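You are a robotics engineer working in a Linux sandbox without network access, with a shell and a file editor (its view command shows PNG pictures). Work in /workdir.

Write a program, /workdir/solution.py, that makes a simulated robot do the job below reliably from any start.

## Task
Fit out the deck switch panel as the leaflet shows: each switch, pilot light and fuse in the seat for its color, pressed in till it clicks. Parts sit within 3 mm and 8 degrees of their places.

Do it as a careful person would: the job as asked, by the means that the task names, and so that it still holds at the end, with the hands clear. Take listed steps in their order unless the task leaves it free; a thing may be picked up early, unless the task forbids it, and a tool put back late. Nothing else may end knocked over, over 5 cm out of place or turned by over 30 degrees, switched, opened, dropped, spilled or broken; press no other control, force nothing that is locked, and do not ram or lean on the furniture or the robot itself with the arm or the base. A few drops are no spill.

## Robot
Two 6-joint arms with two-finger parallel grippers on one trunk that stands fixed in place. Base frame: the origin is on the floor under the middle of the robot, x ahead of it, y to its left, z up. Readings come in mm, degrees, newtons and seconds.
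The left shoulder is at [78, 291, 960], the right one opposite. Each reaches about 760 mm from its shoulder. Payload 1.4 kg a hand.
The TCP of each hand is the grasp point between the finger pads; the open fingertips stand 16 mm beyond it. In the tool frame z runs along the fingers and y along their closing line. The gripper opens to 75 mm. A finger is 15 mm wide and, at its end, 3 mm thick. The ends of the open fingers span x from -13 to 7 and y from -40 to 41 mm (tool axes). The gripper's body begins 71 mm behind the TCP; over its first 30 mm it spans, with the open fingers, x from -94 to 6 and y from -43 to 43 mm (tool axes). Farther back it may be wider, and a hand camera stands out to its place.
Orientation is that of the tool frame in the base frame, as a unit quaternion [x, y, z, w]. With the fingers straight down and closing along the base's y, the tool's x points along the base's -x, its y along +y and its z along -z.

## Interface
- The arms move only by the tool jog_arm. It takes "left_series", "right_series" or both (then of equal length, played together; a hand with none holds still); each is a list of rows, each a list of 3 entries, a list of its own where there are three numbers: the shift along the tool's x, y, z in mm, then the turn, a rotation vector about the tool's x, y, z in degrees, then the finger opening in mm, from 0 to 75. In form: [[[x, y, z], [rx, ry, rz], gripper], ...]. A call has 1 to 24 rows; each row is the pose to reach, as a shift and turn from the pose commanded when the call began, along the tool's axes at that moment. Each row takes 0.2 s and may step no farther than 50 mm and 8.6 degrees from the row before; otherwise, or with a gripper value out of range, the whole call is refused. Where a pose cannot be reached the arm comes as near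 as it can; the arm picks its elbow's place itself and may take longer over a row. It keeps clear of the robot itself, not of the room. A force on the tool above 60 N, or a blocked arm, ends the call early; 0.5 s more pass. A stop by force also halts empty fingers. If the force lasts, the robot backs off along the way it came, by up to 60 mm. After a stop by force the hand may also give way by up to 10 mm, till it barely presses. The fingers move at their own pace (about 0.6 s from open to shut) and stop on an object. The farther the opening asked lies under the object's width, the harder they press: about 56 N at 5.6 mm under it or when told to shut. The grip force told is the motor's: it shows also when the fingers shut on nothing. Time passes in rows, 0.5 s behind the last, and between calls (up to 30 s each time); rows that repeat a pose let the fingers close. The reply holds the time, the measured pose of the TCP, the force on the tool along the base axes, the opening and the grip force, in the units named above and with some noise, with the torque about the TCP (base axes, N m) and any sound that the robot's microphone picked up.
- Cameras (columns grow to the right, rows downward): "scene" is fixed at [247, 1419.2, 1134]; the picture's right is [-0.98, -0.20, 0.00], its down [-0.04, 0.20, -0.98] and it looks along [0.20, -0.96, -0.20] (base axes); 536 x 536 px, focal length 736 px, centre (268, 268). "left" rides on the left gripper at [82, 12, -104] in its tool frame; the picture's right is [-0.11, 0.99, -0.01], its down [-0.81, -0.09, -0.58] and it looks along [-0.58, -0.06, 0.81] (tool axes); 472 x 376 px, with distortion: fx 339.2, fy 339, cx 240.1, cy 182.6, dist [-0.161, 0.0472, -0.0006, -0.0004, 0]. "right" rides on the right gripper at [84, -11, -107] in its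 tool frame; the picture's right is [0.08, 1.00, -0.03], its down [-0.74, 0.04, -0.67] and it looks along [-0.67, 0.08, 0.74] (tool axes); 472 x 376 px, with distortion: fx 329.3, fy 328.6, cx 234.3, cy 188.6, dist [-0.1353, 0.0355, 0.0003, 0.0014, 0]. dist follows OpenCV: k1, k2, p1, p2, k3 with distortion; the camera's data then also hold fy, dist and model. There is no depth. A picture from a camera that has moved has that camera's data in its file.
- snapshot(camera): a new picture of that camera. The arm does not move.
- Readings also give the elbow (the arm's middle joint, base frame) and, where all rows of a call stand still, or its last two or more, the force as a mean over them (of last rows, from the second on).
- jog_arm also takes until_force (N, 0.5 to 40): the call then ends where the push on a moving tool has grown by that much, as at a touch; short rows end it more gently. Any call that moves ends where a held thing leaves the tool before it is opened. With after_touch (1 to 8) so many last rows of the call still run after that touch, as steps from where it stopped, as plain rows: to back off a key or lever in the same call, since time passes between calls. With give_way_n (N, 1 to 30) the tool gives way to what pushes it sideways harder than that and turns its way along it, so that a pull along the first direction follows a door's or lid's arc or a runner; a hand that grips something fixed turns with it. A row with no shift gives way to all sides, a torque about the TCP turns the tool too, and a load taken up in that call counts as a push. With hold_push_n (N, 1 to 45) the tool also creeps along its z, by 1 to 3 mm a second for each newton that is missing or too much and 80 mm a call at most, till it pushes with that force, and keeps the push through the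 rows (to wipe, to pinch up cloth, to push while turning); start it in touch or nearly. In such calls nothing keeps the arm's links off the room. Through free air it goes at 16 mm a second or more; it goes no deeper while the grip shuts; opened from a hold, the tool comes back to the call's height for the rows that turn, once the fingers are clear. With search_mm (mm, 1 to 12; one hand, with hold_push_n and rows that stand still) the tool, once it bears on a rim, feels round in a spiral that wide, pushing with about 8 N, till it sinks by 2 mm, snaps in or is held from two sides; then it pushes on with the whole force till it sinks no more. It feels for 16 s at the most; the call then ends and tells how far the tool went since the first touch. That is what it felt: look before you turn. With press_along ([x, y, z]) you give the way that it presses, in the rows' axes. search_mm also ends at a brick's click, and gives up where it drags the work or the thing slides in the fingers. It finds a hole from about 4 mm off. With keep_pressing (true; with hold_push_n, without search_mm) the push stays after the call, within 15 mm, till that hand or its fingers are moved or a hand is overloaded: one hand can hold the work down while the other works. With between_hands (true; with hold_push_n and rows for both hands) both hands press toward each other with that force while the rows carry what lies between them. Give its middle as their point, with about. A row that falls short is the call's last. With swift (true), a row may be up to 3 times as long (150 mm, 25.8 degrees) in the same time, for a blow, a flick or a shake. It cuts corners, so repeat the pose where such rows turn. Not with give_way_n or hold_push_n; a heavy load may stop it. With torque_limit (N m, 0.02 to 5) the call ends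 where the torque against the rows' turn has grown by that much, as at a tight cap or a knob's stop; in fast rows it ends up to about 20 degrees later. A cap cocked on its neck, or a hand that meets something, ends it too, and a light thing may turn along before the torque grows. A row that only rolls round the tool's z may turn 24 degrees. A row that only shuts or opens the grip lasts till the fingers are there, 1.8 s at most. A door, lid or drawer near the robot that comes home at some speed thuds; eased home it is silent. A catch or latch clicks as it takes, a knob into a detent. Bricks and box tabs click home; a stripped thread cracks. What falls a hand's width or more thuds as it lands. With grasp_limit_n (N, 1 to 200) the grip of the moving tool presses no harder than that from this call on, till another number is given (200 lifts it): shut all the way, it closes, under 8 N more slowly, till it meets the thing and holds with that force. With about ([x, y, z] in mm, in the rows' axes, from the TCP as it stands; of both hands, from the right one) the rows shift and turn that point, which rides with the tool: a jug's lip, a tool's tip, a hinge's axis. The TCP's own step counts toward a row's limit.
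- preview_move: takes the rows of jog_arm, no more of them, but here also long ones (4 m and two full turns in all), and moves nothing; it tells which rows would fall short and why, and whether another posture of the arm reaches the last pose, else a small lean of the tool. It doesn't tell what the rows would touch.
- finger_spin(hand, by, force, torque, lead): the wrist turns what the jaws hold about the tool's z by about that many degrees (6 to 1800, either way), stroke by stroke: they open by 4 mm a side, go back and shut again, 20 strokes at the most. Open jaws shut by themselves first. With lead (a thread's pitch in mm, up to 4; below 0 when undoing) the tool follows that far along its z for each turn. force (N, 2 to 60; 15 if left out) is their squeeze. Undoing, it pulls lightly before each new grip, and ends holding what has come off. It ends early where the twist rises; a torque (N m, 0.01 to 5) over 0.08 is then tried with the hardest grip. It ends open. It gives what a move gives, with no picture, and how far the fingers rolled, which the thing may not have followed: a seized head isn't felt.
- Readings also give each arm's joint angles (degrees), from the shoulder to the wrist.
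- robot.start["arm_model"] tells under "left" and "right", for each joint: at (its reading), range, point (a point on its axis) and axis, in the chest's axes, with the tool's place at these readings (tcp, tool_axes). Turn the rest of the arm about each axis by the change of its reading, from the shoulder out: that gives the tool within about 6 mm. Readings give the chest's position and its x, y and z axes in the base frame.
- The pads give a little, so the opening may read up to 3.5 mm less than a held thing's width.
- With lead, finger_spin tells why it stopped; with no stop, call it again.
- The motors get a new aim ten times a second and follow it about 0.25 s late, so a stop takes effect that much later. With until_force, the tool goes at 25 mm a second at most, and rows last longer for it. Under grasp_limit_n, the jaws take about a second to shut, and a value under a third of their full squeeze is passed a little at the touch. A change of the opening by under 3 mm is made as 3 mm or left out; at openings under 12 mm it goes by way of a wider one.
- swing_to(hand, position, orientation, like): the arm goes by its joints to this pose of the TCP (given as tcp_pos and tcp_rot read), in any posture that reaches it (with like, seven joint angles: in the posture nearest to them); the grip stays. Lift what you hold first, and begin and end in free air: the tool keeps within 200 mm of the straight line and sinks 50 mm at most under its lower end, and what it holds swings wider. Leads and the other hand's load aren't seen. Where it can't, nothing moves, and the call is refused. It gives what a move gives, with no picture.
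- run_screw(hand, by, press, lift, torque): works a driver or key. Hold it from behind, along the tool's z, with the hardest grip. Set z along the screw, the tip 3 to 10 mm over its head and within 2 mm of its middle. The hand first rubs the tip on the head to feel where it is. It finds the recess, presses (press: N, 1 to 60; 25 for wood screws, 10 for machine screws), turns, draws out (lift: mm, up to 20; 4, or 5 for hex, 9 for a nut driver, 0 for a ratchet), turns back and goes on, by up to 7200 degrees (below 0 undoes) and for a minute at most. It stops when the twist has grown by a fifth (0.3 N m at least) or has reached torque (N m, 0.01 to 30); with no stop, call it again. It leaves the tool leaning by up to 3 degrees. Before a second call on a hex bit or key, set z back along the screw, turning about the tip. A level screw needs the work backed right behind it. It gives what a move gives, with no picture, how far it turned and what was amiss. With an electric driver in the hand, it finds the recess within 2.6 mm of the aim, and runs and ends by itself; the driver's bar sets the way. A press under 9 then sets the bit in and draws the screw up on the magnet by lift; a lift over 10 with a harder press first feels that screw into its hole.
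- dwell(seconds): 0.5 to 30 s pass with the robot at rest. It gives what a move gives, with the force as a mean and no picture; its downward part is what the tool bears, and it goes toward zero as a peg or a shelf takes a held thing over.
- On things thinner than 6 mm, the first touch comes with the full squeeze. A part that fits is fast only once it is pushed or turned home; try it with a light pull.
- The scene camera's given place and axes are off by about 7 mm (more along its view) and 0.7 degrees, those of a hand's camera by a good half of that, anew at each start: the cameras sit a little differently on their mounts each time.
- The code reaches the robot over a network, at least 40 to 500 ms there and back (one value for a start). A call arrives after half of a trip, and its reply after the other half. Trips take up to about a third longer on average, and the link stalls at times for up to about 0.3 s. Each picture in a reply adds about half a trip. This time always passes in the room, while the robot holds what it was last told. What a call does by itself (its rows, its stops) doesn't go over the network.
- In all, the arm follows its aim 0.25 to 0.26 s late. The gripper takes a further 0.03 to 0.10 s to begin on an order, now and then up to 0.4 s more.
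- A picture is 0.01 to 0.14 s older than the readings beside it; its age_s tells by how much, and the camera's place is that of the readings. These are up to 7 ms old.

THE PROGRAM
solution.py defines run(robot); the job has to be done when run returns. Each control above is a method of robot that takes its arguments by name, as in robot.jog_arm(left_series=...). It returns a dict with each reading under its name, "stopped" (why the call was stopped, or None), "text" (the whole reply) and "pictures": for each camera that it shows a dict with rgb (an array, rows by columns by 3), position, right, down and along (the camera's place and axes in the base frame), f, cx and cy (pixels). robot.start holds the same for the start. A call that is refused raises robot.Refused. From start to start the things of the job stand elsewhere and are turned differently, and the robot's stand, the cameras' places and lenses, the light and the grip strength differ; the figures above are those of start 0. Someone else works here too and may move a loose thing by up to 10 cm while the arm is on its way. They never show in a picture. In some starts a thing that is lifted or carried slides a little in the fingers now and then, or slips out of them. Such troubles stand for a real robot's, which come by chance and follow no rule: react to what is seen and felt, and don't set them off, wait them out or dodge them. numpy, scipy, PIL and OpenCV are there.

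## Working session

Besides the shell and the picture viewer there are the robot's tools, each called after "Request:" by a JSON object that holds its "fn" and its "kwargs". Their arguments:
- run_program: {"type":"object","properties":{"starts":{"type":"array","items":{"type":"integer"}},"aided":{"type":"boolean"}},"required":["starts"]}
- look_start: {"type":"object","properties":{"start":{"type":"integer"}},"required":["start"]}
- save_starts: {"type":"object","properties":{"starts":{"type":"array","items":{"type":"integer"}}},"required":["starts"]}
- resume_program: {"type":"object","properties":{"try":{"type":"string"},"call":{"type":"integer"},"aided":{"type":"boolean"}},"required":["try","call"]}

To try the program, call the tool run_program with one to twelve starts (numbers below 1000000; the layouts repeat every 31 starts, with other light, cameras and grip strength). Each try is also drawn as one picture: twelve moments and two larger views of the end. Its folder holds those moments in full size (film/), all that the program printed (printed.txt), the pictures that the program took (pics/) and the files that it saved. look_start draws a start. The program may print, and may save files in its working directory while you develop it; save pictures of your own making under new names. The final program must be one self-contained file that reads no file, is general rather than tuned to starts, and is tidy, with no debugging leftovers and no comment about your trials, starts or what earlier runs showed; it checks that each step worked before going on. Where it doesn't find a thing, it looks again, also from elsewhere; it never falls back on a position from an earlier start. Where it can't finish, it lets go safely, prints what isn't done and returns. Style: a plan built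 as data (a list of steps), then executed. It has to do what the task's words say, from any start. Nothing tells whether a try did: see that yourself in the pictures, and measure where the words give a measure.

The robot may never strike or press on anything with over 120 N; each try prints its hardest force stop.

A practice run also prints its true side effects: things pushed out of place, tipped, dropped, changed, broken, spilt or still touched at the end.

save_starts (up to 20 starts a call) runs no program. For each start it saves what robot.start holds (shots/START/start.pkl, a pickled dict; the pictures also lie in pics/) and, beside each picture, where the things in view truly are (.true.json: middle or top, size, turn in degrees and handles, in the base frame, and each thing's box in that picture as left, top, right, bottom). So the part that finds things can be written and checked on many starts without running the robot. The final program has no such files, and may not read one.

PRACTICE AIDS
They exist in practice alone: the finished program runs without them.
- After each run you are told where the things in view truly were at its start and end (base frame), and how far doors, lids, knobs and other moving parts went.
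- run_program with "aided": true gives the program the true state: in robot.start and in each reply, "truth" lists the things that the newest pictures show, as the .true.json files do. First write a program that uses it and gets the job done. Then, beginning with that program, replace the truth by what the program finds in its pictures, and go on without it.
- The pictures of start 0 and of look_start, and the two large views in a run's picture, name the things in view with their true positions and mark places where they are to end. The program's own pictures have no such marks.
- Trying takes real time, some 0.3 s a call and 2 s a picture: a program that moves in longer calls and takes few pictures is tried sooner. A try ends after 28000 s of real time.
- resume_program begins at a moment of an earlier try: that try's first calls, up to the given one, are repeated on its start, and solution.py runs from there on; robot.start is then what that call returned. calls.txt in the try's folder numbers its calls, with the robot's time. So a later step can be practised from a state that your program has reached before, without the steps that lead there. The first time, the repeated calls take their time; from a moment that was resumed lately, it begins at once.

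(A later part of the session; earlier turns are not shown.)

```bash
cd /workdir && wc -l src/*.py && cat build.py && cat src/a_base.py src/h_bench.py
```

```text
  156 src/a_base.py
  239 src/b_vision.py
   66 src/c_shapes.py
  155 src/d_calib.py
  209 src/e_arm.py
  219 src/f_parts.py
  283 src/h_bench.py
  152 src/i_cell.py
   96 src/j_search.py
  256 src/k_carry.py
  128 src/z_main.py
 1959 total
import glob,sys
exp=sys.argv[1] if len(sys.argv)>1 else None
final=exp=='final'
files=sorted(glob.glob('/workdir/src/[a-z]_*.py'))
if exp and not final: files.append(exp)
if not final: files.append('/workdir/exp/devtail.py')
text=''.join(open(f).read() for f in files)
if final: text=''.join(l for l in text.splitlines(True) if '# DEV' not in l)
open('/workdir/solution.py','w').write(text.rstrip('\n')+'\n')
compile(text,'solution.py','exec')
print(len(text.splitlines()),'lines')
import itertools
from collections import Counter
from collections.abc import Callable
from contextlib import suppress
from dataclasses import dataclass, replace
from functools import cached_property

import cv2
import numpy as np
from scipy.optimize import linear_sum_assignment
from scipy.spatial import ConvexHull
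from scipy.spatial.transform import Rotation

# ---------------------------------------------------------------------------
# Rigid motions, as 4 x 4 matrices in mm
# ---------------------------------------------------------------------------

DEG = np.pi / 180
UP = np.array([0.0, 0.0, 1.0])


def shift(x=0.0, y=0.0, z=0.0):
    pose = np.eye(4)
    pose[:3, 3] = x, y, z
    return pose


def turn(axis, angle):
    """A turn about the x (0), y (1) or z (2) axis."""
    i, j = (axis + 1) % 3, (axis + 2) % 3
    pose = np.eye(4)
    pose[i, i] = pose[j, j] = np.cos(angle)
    pose[j, i] = np.sin(angle)
    pose[i, j] = -pose[j, i]
    return pose


def motion(vector):
    """The pose for six numbers: a shift and a rotation vector."""
    pose = shift(*vector[:3])
    pose[:3, :3] = cv2.Rodrigues(np.array(vector[3:6], float))[0]
    return pose


def motion_vector(pose):
    return np.r_[pose[:3, 3], Rotation.from_matrix(pose[:3, :3]).as_rotvec()]


def gap(start, end, point=(0.0, 0.0, 0.0)):
    """The shift of a point that rides with a pose, and the turn, from `start` to `end`, in the room's axes."""
    return np.r_[moved(end, point) - moved(start, point), motion_vector(end @ inverse(start))[3:]]


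def travel(start, end):
    """The length of the way between two poses in mm, with a turn counted as an arc."""
    way = gap(start, end)
    return max(np.linalg.norm(way[:3]), 300 * np.linalg.norm(way[3:]))


def between(start, end, share):
    """The pose that lies `share` of the way along the straight line from `start` to `end`."""
    return start @ motion(share * motion_vector(inverse(start) @ end))


def sized(scale):
    return np.diag([scale, scale, scale, 1.0])


def inverse(pose):
    return np.linalg.inv(pose)


def moved(pose, points):
    return np.asarray(points, float) @ pose[:3, :3].T + pose[:3, 3]


def upright(x, y, z, yaw):
    return shift(x, y, z) @ turn(2, yaw)


def yaw_of(pose):
    """The heading of a pose, taken from its y axis."""
    return np.arctan2(-pose[0, 1], pose[1, 1])


def unit(vectors):
    return vectors / np.maximum(np.linalg.norm(vectors, axis=-1, keepdims=True), 1e-9)


# ---------------------------------------------------------------------------
# The arms' kinematics
# ---------------------------------------------------------------------------

SIDE = {"left": 1, "right": -1}
JOINT_RANGE = DEG * np.array([[-148, 173], [-88, 118], [2, 165], [-88, 88], [2, 178], [-118, 118]])
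UPPER_ARM, FOREARM, WRIST = 264.0, (-60.0, 0.0, 245.0), 74.0
HAND = (44.0, 0.0, 166.4)
LINK_WEIGHTS = ((1, 12.2, (0, 0, 132)), (2, 8.4, (-54, 0, 121)), (3, 4.5, (0, 0, 60)), (4, 9.5, (0, 0, 66)))
USUAL_POSTURE = DEG * np.array([0, 40, 90, 45, 90, 0])


def arm_foot(hand):
    return np.array([60.0, 300.0 * SIDE[hand], 960.0])


def joint_frames(hand, q):
    """The frames of the six joints and of the TCP."""
    sense = -SIDE[hand]
    links = [shift(*arm_foot(hand)) @ turn(2, sense * q[0]),
             shift(20) @ turn(1, q[1]),
             shift(z=UPPER_ARM) @ turn(1, q[2]),
             shift(*FOREARM) @ turn(1, q[3]),
             shift(z=WRIST) @ turn(0, sense * (q[4] - np.pi / 2)),
             turn(2, sense * q[5]),
             shift(*HAND)]
    return list(itertools.accumulate(links, np.matmul))


def tool_pose(hand, q):
    return joint_frames(hand, q)[-1]


def jacobian(hand, q):
    """The TCP's shift (mm) and turn in the base frame for a radian of each joint."""
    frames = joint_frames(hand, q)
    sense = -SIDE[hand]
    axes = np.array([sign * frame[:3, axis] for frame, axis, sign
                     in zip(frames, (2, 1, 1, 1, 0, 2), (sense, 1, 1, 1, sense, sense))])
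    levers = frames[-1][:3, 3] - np.array([frame[:3, 3] for frame in frames[:6]])
    return np.vstack([np.cross(axes, levers).T, axes.T])


def joint_angles(hand, pose):
    """The elbow-up joint angles for a pose, and how many mm the arm could still stretch."""
    sense = -SIDE[hand]
    wrist = moved(pose, -np.array(HAND)) - arm_foot(hand)
    heading = np.arctan2(wrist[1], wrist[0])
    axes = turn(2, -heading) @ pose
    pitch = np.arctan2(axes[0, 2], axes[2, 2]) % (2 * np.pi)
    out = np.hypot(wrist[0], wrist[1]) - 20 - WRIST * np.sin(pitch)
    high = wrist[2] - WRIST * np.cos(pitch)
    span, forearm = np.hypot(out, high), np.linalg.norm(FOREARM)
    bend = np.arccos(np.clip((span**2 - UPPER_ARM**2 - forearm**2) / (2 * UPPER_ARM * forearm), -1, 1))
    shoulder = np.arctan2(out, high) - np.arctan2(forearm * np.sin(bend), UPPER_ARM + forearm * np.cos(bend))
    elbow = bend + np.arctan2(-FOREARM[0], FOREARM[2])
    q = np.array([sense * heading, shoulder, elbow, pitch - shoulder - elbow,
                  np.pi / 2 - sense * np.arcsin(np.clip(axes[1, 2], -1, 1)),
                  sense * np.arctan2(axes[1, 0], axes[1, 1])])
    return q, UPPER_ARM + forearm - span


def pointing(yaw, lean):
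    """Fingers down, leaning by `lean` toward the heading `yaw` and closing level, across it."""
    return turn(2, yaw) @ turn(1, np.pi - lean)


# ---------------------------------------------------------------------------
# The work place, and routes for the parts across it
# ---------------------------------------------------------------------------

PAD = np.array([-1.5, 0.0, 10.0])
ROOM_TO_GRIP = 16.0
TIP_CLEARANCE = 1.5


@dataclass(eq=False)
class Place:
    """Where a part is or may be put: a seat of the panel (with its column), a hole of the tray, or an open spot."""
    pose: np.ndarray
    column: int = None
    hole: bool = False
    steady: bool = True     # the part stays as it is put there


@dataclass(eq=False)
class Grasp:
    pose: np.ndarray    # the tool in the part's frame
    width: float
    lean: int
    sets_in: bool       # it leaves the part's foot free

    @property
    def cost(self):
        return ((self.lean - 18) / 15) ** 2 + 2 * abs(self.pose[2, 1])


@dataclass
class Leg:
    """One arm takes a part, with the tool at `grasp` in the part's frame, and puts it at `target`."""
    arm: Arm
    grasp: np.ndarray
    width: float
    target: Place
    cost: float


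class Bench:
    def __init__(self, panel):
        self.frame, self.scale = upright(*panel[:4]), panel[4]
        self.panel = self.frame @ sized(self.scale)
        self.table = panel[2] - PANEL_HEIGHT * self.scale
        self.cruise = panel[2] + 80
        self.tray = self.panel @ shift(-50, -340, TRAY_HEIGHT - PANEL_HEIGHT)
        self.front = PANEL_FRONT    # how far toward the robot the table is known to reach, in the panel's frame
        self.parts = []
        self.decoys = []            # what has been looked into during a search
        self.last_seen = self.frame[:3, 3]

    def seat(self, kind, column):
        return Place(self.frame @ shift(*self.scale * np.array([ROW[kind.name], COLUMNS[column], kind.rise])), column, True)

    def holes(self, kind):
        """The seats and the holes of the tray that take a kind of part."""
        return ([self.seat(kind, column) for column in range(6)]
                + [Place(upright(*moved(self.tray, hole), yaw_of(self.tray)), hole=True) for hole in TRAY_HOLES.get(kind.name, ())])

    def add(self, part):
        """List a part that has been found, with the hole that it may stand in."""
        part.sunk, part.column = False, None
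        for hole in self.holes(part.kind):
            x, y, z = gap(hole.pose, part.pose)[:3]
            if part.pose[2, 2] > 0.8 and np.hypot(x, y) < 7 and z < -part.kind.foot * part.scale - 3:
                part.sunk, part.column = True, hole.column
        self.parts.append(part)

    def lose(self, part):
        self.parts.remove(part)
        self.last_seen = part.head

    def seated(self):
        return {(part.kind.name, part.column): part for part in self.parts if part.column is not None}

    def missing(self, kind):
        """The colours of the parts of a kind whose places are not known."""
        return list((Counter(LEAFLET[kind]) - Counter(part.colour for part in self.parts if part.kind is kind)).elements())

    def locate_tray(self):
        """Lay the tray's holes under the parts that stand in it."""
        parts = [part for part in self.parts if part.sunk and part.column is None]

        def misfit(tray):
            misses = [np.linalg.norm(moved(tray, TRAY_HOLES[part.kind.name]) - part.pose[:3, 3], axis=1) for part in parts]
            return sum(min(*miss, 20) for miss in misses) + 0.03 * travel(self.tray, tray)

        self.tray = min((upright(*part.pose[:2, 3], self.tray[2, 3], yaw * DEG) @ sized(self.scale) @ shift(*-hole)
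                         for part in parts[:3] for hole in TRAY_HOLES[part.kind.name] for yaw in range(-60, 61)),
                        key=misfit, default=self.tray)

    def off_panel(self, x, y):
        """How far a spot lies outside the panel's outline."""
        x, y, _ = moved(inverse(self.panel), [x, y, 0])
        return self.scale * max(PANEL_FRONT - x, x - PANEL_BACK, abs(y) - PANEL_HALF)

    def off_tray(self, x, y):
        x, y, _ = moved(inverse(self.tray), [x, y, 0])
        return self.scale * max(abs(x) - TRAY_LENGTH / 2, abs(y) - TRAY_WIDTH / 2)

    def is_on_site(self, x, y):
        """Whether a spot lies near where a part was lost, or on the table short of what stands behind the panel."""
        return (np.hypot(*self.last_seen[:2] - [x, y]) < 125
                or self.front - 90 < moved(inverse(self.frame), [x, y, 0])[0] < PANEL_BACK + 40)

    def floor(self, x, y):
        """The point at a spot on which a thing would lie."""
        height = self.panel[2, 3] if self.off_panel(x, y) < 0 else self.tray[2, 3] if self.off_tray(x, y) < 0 else self.table
        return np.array([x, y, height])

    def levels(self, x, y):
        """The heights on which a thing near a spot may lie."""
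        return {self.floor(x + dx, y + dy)[2] for dx, dy in itertools.product((-12, 12), repeat=2)}

    def screens(self, view, before=None):
        """The parts as screens for a picture: all, or those that are nearer than the part `before`."""
        back = inverse(view.pose)

        def distance(part):
            return np.linalg.norm(moved(back, part.head)) if part else np.inf

        return [(part.kind.hull, back @ part.body, 1.5 if before else 3.0)
                for part in self.parts if distance(part) < distance(before)]

    def hole_mask(self, view):
        """The pixels of the dark seats and holes."""
        places = [(SEAT_PATCH[kind], self.panel @ shift(ROW[kind], y)) for kind in ROW for y in COLUMNS]
        places += [(SEAT_PATCH["light"], self.tray @ shift(*hole)) for hole in TRAY_HOLES["light"]]
        places = [(patch, inverse(view.pose) @ pose) for patch, pose in places]
        covers = [view.cover(patch, pose, np.zeros(2), view.gray.shape[::-1]) for patch, pose in places if pose[2, 3] > 60]
        return cv2.dilate(sum(covers, np.zeros_like(view.gray)), np.ones((7, 7))) > 0

    def is_clear(self, skin, tool, taken=None, leeway=0.0):
        """Whether a hand with this skin keeps off the table, the panel, the tray and all parts but `taken`."""
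        points = moved(tool, skin)
        margins = np.clip(0.04 * np.linalg.norm(skin - PAD, axis=1) - 1, 0, 4)
        if (points[:, 2] < self.table + margins).any():
            return False
        low = points[:, 2] < self.panel[2, 3] + 45
        obstacles = [(PANEL_BOX, self.panel, 0.0), (PANEL_FOOT, self.panel, 0.0), (TRAY, self.tray, 0.0)]
        obstacles += [(part.kind.hull, part.body, 1.5) for part in self.parts
                      if part is not taken and np.linalg.norm(points - part.head, axis=1).min() < 45]
        for solid, pose, least in obstacles:
            distances = (moved(inverse(pose), points[low]) @ solid.planes[:, :3].T + solid.planes[:, 3]).max(axis=1)
            if (distances < np.maximum(margins[low], least) + leeway).any():
                return False
        return True

    def free_spots(self, taken, count=8):
        """Spots of bare table, no nearer to its edge than the parts stood at first."""
        def room(spot):
            others = [np.hypot(*(part.head - spot)[:2]) for part in self.parts if part is not taken]
            return min(self.off_panel(*spot[:2]) + 5, self.off_tray(*spot[:2]) + 15, 110, *others)

        grid = itertools.product(np.arange(self.front, 0, 20), range(-500, 501, 20), [-PANEL_HEIGHT * self.scale])
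        spots = [spot for spot in moved(self.frame, list(grid)) if abs(spot[1]) < 400 and room(spot) > 50]
        chosen = []
        for spot in sorted(spots, key=lambda spot: 0.3 * spot[0] - room(spot)):
            if all(np.linalg.norm(spot - other) > 70 for other in chosen):
                chosen.append(spot)
        return chosen[:count]

    def open_places(self, part, attitudes, steady=True):
        return [Place(part.resting(spot, turn(2, yaw * DEG) @ attitude), steady=steady)
                for spot, attitude, yaw in itertools.product(self.free_spots(part), attitudes, range(0, 360, 30))]

    def stops(self, part):
        """Where a part may be put down on its way: in seats of another colour, which hold it loosely, or on the table."""
        kind = part.kind
        seats = [self.seat(kind, column) for column, colour in enumerate(LEAFLET[kind])
                 if kind is not SWITCH and colour != part.colour and (kind.name, column) not in self.seated()]
        return seats + self.open_places(part, [turn(axis, tilt * DEG) for axis, tilt in kind.rests if part.fallen or not tilt])


def levelled(tool):
    """The tool turned about its pads till it closes level. In closing, the fingers turn a part into line with them."""
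    return shift(*moved(tool, PAD)) @ pointing(yaw_of(tool), np.arctan2(-tool[2, 0], -tool[2, 2])) @ shift(*-PAD)


def setting_grasps(part):
    """Grasps on a part's head. On a part that lies, the fingertips stay off the floor."""
    for (heading, width), lean in itertools.product(part.kind.grips.items(), range(8, 57, 2)):
        tool, about = pointing(0, lean * DEG), turn(2, heading * DEG)
        tips, ahead = moved(tool, FINGER_TIP.corners), -moved(tool, PAD)[0]
        if part.fallen:
            flank = part.scale * (part.kind.hull.corners @ about[:3, 0]).max()
            ahead = min(ahead, flank - TIP_CLEARANCE - tips[:, 0].max())
        pose = about @ shift(ahead, 0, part.kind.tips * part.scale - tips[:, 2].min()) @ tool
        yield Grasp(pose, width * part.scale, lean, True)


def fetching_grasps(part):
    """Grasps across a fallen part, as it lies."""
    corners, waist = moved(part.body, part.kind.hull.corners), moved(part.body, part.kind.waist * UP)
    for axis, sense, lean in itertools.product(part.pose[:3, :3].T, (1, -1), range(-36, 55, 6)):
        if abs(axis[2]) < 0.6:
            x, y, z = sense * axis
            tool = turn(2, np.arctan2(-x, y)) @ turn(0, np.arcsin(z)) @ pointing(0, lean * DEG)
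            span = (corners - waist) @ axis
            tool[:3, 3] = waist + axis * (span.min() + span.max()) / 2 - moved(tool, PAD)
            tool[2, 3] += max(corners[:, 2].min() + TIP_CLEARANCE - moved(levelled(tool), FINGER_TIP.corners)[:, 2].min(), 0)
            yield Grasp(inverse(part.pose) @ tool, np.ptp(span), lean, False)


def route_cost(legs):
    return sum(leg.cost for leg in legs)


class Router:
    """Finds the way of a part to its seat. Where no arm has both in reach with one grasp, it is put down between.

    A rough router also allows grasps that meet the part askew."""

    def __init__(self, bench, arms, part, rough=False):
        self.bench, self.arms, self.part = bench, arms, part
        under_floor = bench.floor(*part.head[:2])[2] - moved(part.body, part.kind.hull.corners)[:, 2].min()
        self.start = Place(shift(z=np.clip(under_floor, 0, 3) * part.fallen) @ part.pose)
        self.grasps = [*setting_grasps(part), *(fetching_grasps(part) if part.fallen else ())]
        self.most_roll = 0.55 if rough else 0.18
        skews = (-20, 0, 20) if rough and not part.fallen else (0,)
        self.twists = np.array([turn(2, (angle + skew) * DEG) for angle in range(0, 360, part.kind.symmetry) for skew in skews])
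        self.skins = {(arm, width): arm.skin(width + ROOM_TO_GRIP)
                      for arm in arms for width in {grasp.width for grasp in self.grasps}}
        self.known = {}

    def hold(self, place, arm, grasp):
        """The easiest way round for an arm to have a grasp at a place: its cost and the part's twist."""
        options = []
        for twist, tool in zip(self.twists, place.pose @ self.twists @ grasp.pose):
            roll = abs(tool[2, 1])
            if roll < self.most_roll and tool[2, 2] < -0.5:
                tool = levelled(tool)
                if (spare := arm.spare(shift(z=18) @ tool)) >= 0:
                    options.append((12 / (spare + 6) + joint_angles(arm.hand, tool)[0][5] ** 2 / 2 + 5 * roll, twist, tool))
        leeway = 0 if place is self.start or place.hole else 10
        for cost, twist, tool in sorted(options, key=lambda option: option[0]):
            if self.bench.is_clear(self.skins[arm, grasp.width], tool, self.part, leeway):
                return cost, twist
        return None

    def holds(self, place):
        if place not in self.known:
            self.known[place] = {(arm, grasp): hold for arm, grasp in itertools.product(self.arms, self.grasps)
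                                 if (grasp.sets_in or not place.hole) and (hold := self.hold(place, arm, grasp))}
        return self.known[place]

    def leg(self, source, target):
        takes, puts = self.holds(source), self.holds(target)

        def cost(way):
            return 4 + takes[way][0] + puts[way][0] + way[1].cost

        way = min((way for way in takes if way in puts), key=cost, default=None)
        if way is None:
            return None
        (arm, grasp), take, put = way, takes[way][1], puts[way][1]
        return Leg(arm, take @ grasp.pose, grasp.width, replace(target, pose=target.pose @ put @ take.T), cost(way))

    def cheapest(self, source, onward):
        """The cheapest route from a place, given the routes onward from others."""
        routes = [[leg, *rest] for target, rest in onward.items() if (leg := self.leg(source, target))]
        return min(routes, key=route_cost, default=None)

    def route(self, goal):
        """The cheapest list of legs to the goal, worked out backward from it."""
        onward, stops = {goal: []}, self.bench.stops(self.part)
        best = self.cheapest(self.start, onward)
        for count in range(2, 6):
            if best and (route_cost(best) < 5 * count or len(best) < count - 1):
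                break
            onward.update({stop: legs for stop in stops if (legs := self.cheapest(stop, onward))})
            best = self.cheapest(self.start, onward)
        return best

    def way_out(self):
        """A leg that takes an awkward part to an open spot. One that has fallen is set down aslant, to tip over."""
        pose = self.part.pose
        tipped = [pose @ turn(axis, angle * DEG) for axis in range(3) for angle in (-65, 65) if abs(pose[2, axis]) < 0.6]
        places = self.bench.open_places(self.part, tipped if self.part.fallen else [pose], steady=False)
        return self.cheapest(self.start, dict.fromkeys(places, ()))
```

```bash
cd /workdir && cat src/k_carry.py
```

```text
# ---------------------------------------------------------------------------
# Taking a part and setting it in
# ---------------------------------------------------------------------------

FEELS = (0, -2, 2, 0, -4, 4, -1, 1)
NUDGES = (7, 11, 16)
PRESSES = (16, 22, 28, 33, 37, 41, 45, 49)
SLIDES = (-4.5, -3, -1.5, 1.5, 3, 4.5, 6, 7.5, 9, 10.5, 12, 14)


class Gone(Setback):
    """A part is not where it was seen."""


class Carry:
    """One leg of a part's route."""

    def __init__(self, bench, part, leg):
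        self.bench, self.part, self.leg, self.arm = bench, part, leg, leg.arm
        self.target = leg.target
        self.held = None            # the part in the tool's frame
        self.fix = np.eye(4)        # from where the panel is reckoned to where this hand last saw it
        self.landing = np.zeros(2)  # how far beside its place the part is reckoned to be, once it has touched down
        self.depth = -part.kind.foot * part.scale

    def aloft(self, tool, back=0.0):
        """A pose at cruising height over a tool pose, `back` mm short of it."""
        over = upright(*tool[:2, 3], max(self.bench.cruise, tool[2, 3]), yaw_of(tool))
        return within_reach(self.arm, over @ shift(-back) @ pointing(0, max(-np.arcsin(tool[2, 0]), -10 * DEG)))

    def sight_panel(self, view):
        back = inverse(view.pose)
        solids = [(part.kind.hull, back @ part.body, 2.0) for part in self.bench.parts if part.column is not None]
        if self.held:
            solids.append((self.held.kind.hull, back @ view.tool @ self.held.body, 2.0))
        fit = fit_panel(view, self.fix @ self.bench.panel, (6, 4, 2, 2), (1.2, 1.2, 1.2, 0.003, 0.003, 0.003),
                        self.bench.seated(), solids)
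        if fit.share > 0.6 and fit.matched > 12:
            self.fix = view.pose @ fit.pose @ inverse(self.bench.panel)
        trace("   panel %.2f %d" % (fit.share, fit.seen), short(gap(self.target.pose, self.fix @ self.target.pose)))  # DEV

    def sight_part(self, first=False):
        """Look whether the part still stands where it did, and refine its pose."""
        view, part = self.arm.look(), self.part
        view.screens += self.bench.screens(view, part)
        guess = replace(part, doubt=part.doubt + spreads(0.6, 0.6, 0.4, 0.1, 0.1, 0.3))
        if part.column is not None:
            self.sight_panel(view)
            seat = self.fix @ self.bench.seat(part.kind, part.column).pose
            guess = replace(part, pose=shift(*gap(part.pose, seat)[:2]) @ part.pose, doubt=spreads(0.3, 0.5, 1.5, 1, 1, 1.5))
        elif first:
            guess = best_match(view, replace(part, doubt=part.doubt + spreads(4, 4, 1.2, 0, 0, 4)), [part.pose], 10)
        changes = ((0, 0), (-1.5, 0), (1.5, 0), (0, -10), (0, 10))[:1 if not first else 5 if part.column is None else 3]
        seen = max((fit_merit(view, replace(guess, pose=upright(*guess.head + z * UP, yaw * DEG) @ shift(*-guess.head) @ guess.pose))
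                    for z, yaw in changes), key=lambda fitted: fitted.merit)
        trace("   part %.2f" % seen.merit, short(gap(part.pose, seen.pose)))  # DEV
        if seen.merit < (1.25 if first else 0.6):
            raise Gone("the part is not where it was")
        if seen.merit >= 1.0:
            part.pose, part.doubt = seen.pose, seen.doubt

    def holds(self):
        return self.held is not None and abs(self.arm.opening - self.leg.width - 1.5) < 6.5

    def sight_held(self, view):
        """Check that the part is still in the fingers, and whether it has slid in them."""
        if not self.holds():
            raise Setback("the part is not in the fingers")
        guess = replace(self.held, doubt=self.held.doubt + spreads(0.3, 0.2, 0.3, 0.1, 0.5, 0.1))

        def slide(fitted):
            return np.linalg.norm(fitted.head - guess.head)

        fits = [fit_merit(view, guess, view.tool)]
        if fits[0].merit < 1.6:
            down = view.tool[2, :3] * [-1, 0, -1]
            slid = [fit_merit(view, replace(guess, pose=shift(*way * down) @ guess.pose), view.tool) for way in SLIDES]
            fits += [fitted for fitted in slid if fitted.merit > 1.15]
        self.held = max(fits, key=lambda fitted: fitted.merit - min(0.06 * slide(fitted), 0.3))
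        if slide(self.held) > 3:
            trace("   !! SLID %.1f" % slide(self.held), [round(float(f.merit), 2) for f in fits])  # DEV
            self.held = fit_merit(view, replace(self.held, doubt=spreads(0.7, 0.3, 0.7, 0.3, 3, 0.3)), view.tool)
        trace("   held %.2f w %.1f" % (self.held.merit, self.arm.opening), short(gap(self.arm.tool @ inverse(self.leg.grasp), self.arm.tool @ self.held.pose)))  # DEV

    @property
    def at_part(self):
        return levelled(self.part.pose @ self.leg.grasp)

    def approach(self):
        """Bring the open fingers round the part, with a look at it after each move."""
        arm = self.arm
        arm.grip = min(self.leg.width + 34, 75)
        arm.move(self.aloft(self.at_part, 50), 35)
        lookout = within_reach(arm, shift(*turn(2, yaw_of(self.at_part))[:2, 0] * -35, 60) @ self.at_part)
        arm.move(lookout if self.bench.is_clear(arm.skin(arm.grip), lookout, leeway=8) else self.aloft(lookout))
        self.sight_part(first=True)
        arm.grip = self.leg.width + ROOM_TO_GRIP
        for height, pace in ((26, 15), (1, 6)):
            arm.move(shift(z=height) @ self.at_part, pace)
            self.sight_part()
        arm.home_in(self.at_part, PAD, (0.9, 0.8, 1.5))
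        self.sight_part()
        trace("  at part", arm.tries, short(gap(self.at_part, arm.tool, PAD)))  # DEV
        if np.linalg.norm(gap(self.at_part, arm.tool, PAD)[:3]) > 5.5:
            raise Gone("the fingers do not get round the part")

    def in_hand(self, tool):
        """The part in the tool's frame, if the fingers met it at this pose. They square it up, except in their plane."""
        free = np.array([1, 0, 1, 0, 1, 0])
        into_tool = np.kron(np.eye(2), tool[:3, :3].T) * free[:, None]
        return replace(self.part, pose=motion(free * motion_vector(inverse(tool) @ self.at_part)) @ inverse(self.leg.grasp),
                       doubt=into_tool @ self.part.doubt @ into_tool.T + spreads(0.3, 0.5, 0.3, 0.5, 1, 0.5))

    def take(self):
        """Shut the fingers gently, and see how they hold the part."""
        arm, before, width = self.arm, self.arm.tool, self.leg.width
        self.bench.parts.remove(self.part)
        arm.set_grip(0.0, by_way_of=np.arange(width + 9, max(width - 7, 0), -3.2))
        trace("  shut", short(gap(before, arm.tool, PAD)), arm.opening)  # DEV
        view = arm.look()
        guess = max(map(self.in_hand, (before, arm.tool)), key=lambda guess: fit_merit(view, guess, view.tool).merit)
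        self.held = replace(guess, sunk=False, column=None)
        if not self.holds():
            raise Setback("the fingers missed the part")

    def lift(self):
        self.arm.move(shift(z=self.depth + 10) @ self.arm.tool, 6)
        self.sight_held(self.arm.look())
        self.arm.move(self.aloft(self.arm.tool), 15)

    def over_target(self, height, ahead=0.0):
        """The tool's pose that holds the part `height` over its place."""
        tool = self.fix @ shift(z=height) @ self.target.pose @ inverse(self.held.pose)
        return shift(*turn(2, yaw_of(tool))[:2, 0] * ahead) @ tool

    @property
    def offset(self):
        """Where the held part is, from its place."""
        return gap(self.fix @ self.target.pose, self.arm.tool @ self.held.pose)

    @property
    def astray(self):
        return np.hypot(*self.offset[:2]) > 6.5

    def inspect(self):
        view = self.arm.look()
        self.sight_held(view)
        if self.target.column is not None:
            self.sight_panel(view)

    def bear_down(self, how, height, force):
        how(shift(*self.landing) @ self.over_target(height), self.held.pose[:3, 3], force)
        trace("   " + how.__name__, force, self.arm.wound, short(self.offset), self.arm.force, self.arm.clicked)  # DEV

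    def settle(self):
        self.landing = self.offset[:2]
        self.bear_down(self.arm.push, 0, 3)

    @property
    def entered(self):
        """Whether the foot is in its hole. The farther it seems to be beside it, the deeper it must have sunk."""
        sunk, beside = self.depth - self.offset[2], np.hypot(*self.offset[:2])
        return self.arm.clicked or (sunk > max(6.3, beside + 3.8) and not self.astray)

    def enter(self):
        """Lower the part's foot into its hole; where it lands on the rim, try a little before and beyond."""
        arm = self.arm
        for ahead in FEELS:
            if self.offset[2] < self.depth + 2:
                arm.move(shift(z=self.depth + 3 - self.offset[2]) @ arm.tool, 4)
            arm.move(self.over_target(self.depth + 5, ahead), 6)
            self.inspect()
            arm.home_in(self.over_target(self.depth + 3, ahead), moved(self.held.pose, -self.depth * UP), (0.6, 1.2, 1.5))
            trace("  hover", ahead, arm.tries, short(self.offset))  # DEV
            arm.move(self.over_target(self.depth - 9, ahead), 2.5)
            trace("   down", short(self.offset), arm.force)  # DEV
            self.settle()
            for force in NUDGES:
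                if not self.entered and not self.astray:
                    self.bear_down(arm.stroke, 0, force)
            if self.entered:
                return
            trace("!! RIM")  # DEV
        raise Setback("the part does not go into its hole")

    def deliver(self):
        """Carry the part to its place and lower it till it is borne there."""
        arm, self.fix = self.arm, np.eye(4)
        arm.move(self.aloft(self.over_target(0)))
        arm.move(within_reach(arm, self.over_target(self.depth + 24)), 15)
        self.inspect()
        if self.target.hole:
            self.enter()
        else:
            arm.move(shift(*self.offset[:2]) @ self.over_target(0), 3)
            trace("   lowered", short(self.offset), arm.force)  # DEV

    def transfer(self):
        """Take the part to its place; if that fails with the part still in hand, put it back."""
        try:
            self.lift()
            self.deliver()
        except Setback:
            if self.arm.clicked or not self.holds():
                raise
            trace("!! PUT BACK", traceback.format_exc()[-60:])  # DEV
            self.target = Place(self.part.pose, self.part.column, self.part.sunk)
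            self.lift()
            self.deliver()

    def press(self):
        """Press ever harder till the part clicks. If it skids off, set it in anew."""
        self.held.presses += 1
        for force in PRESSES:
            if self.astray and not self.arm.clicked:
                trace("!! SKID")  # DEV
                self.enter()
                self.settle()
            if not self.arm.clicked:
                self.bear_down(self.arm.stroke, 0, force)

    def let_go(self):
        """Open the fingers and draw the hand off. The part is listed again if it has got to its place."""
        arm, target = self.arm, self.target
        arrived = self.held is not None and (arm.clicked or (self.holds() and not self.astray))
        if self.held and not (arrived and target.steady):
            self.bench.last_seen = arm.tool[:3, 3]
        if arrived:
            proud = 0 if arm.clicked or not target.hole else max(self.offset[2], 0)
            part = replace(self.held, pose=shift(z=proud) @ target.pose, doubt=spreads(2, 2, 1, 0.3, 0.3, 2),
                           column=target.column, sunk=target.hole, home=arm.clicked)
            if target.steady:
                self.bench.parts.append(part)
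            with suppress(Setback):
                self.bear_down(arm.push, proud, 0)
        with suppress(Setback):
            arm.set_grip(max(arm.grip, self.leg.width + ROOM_TO_GRIP))
        with suppress(Setback):
            arm.move(within_reach(arm, shift(z=26) @ arm.tool, -1), 6)
        arm.move(self.aloft(arm.tool, 20))

    def run(self):
        part = self.part
        self.arm.clicked = False
        try:
            self.approach()
            self.take()
            if part.column is None or part.column != self.target.column:
                self.transfer()
            self.settle()
            if self.target.column is not None and LEAFLET[part.kind][self.target.column] == part.colour:
                self.press()
        finally:
            self.let_go()
```

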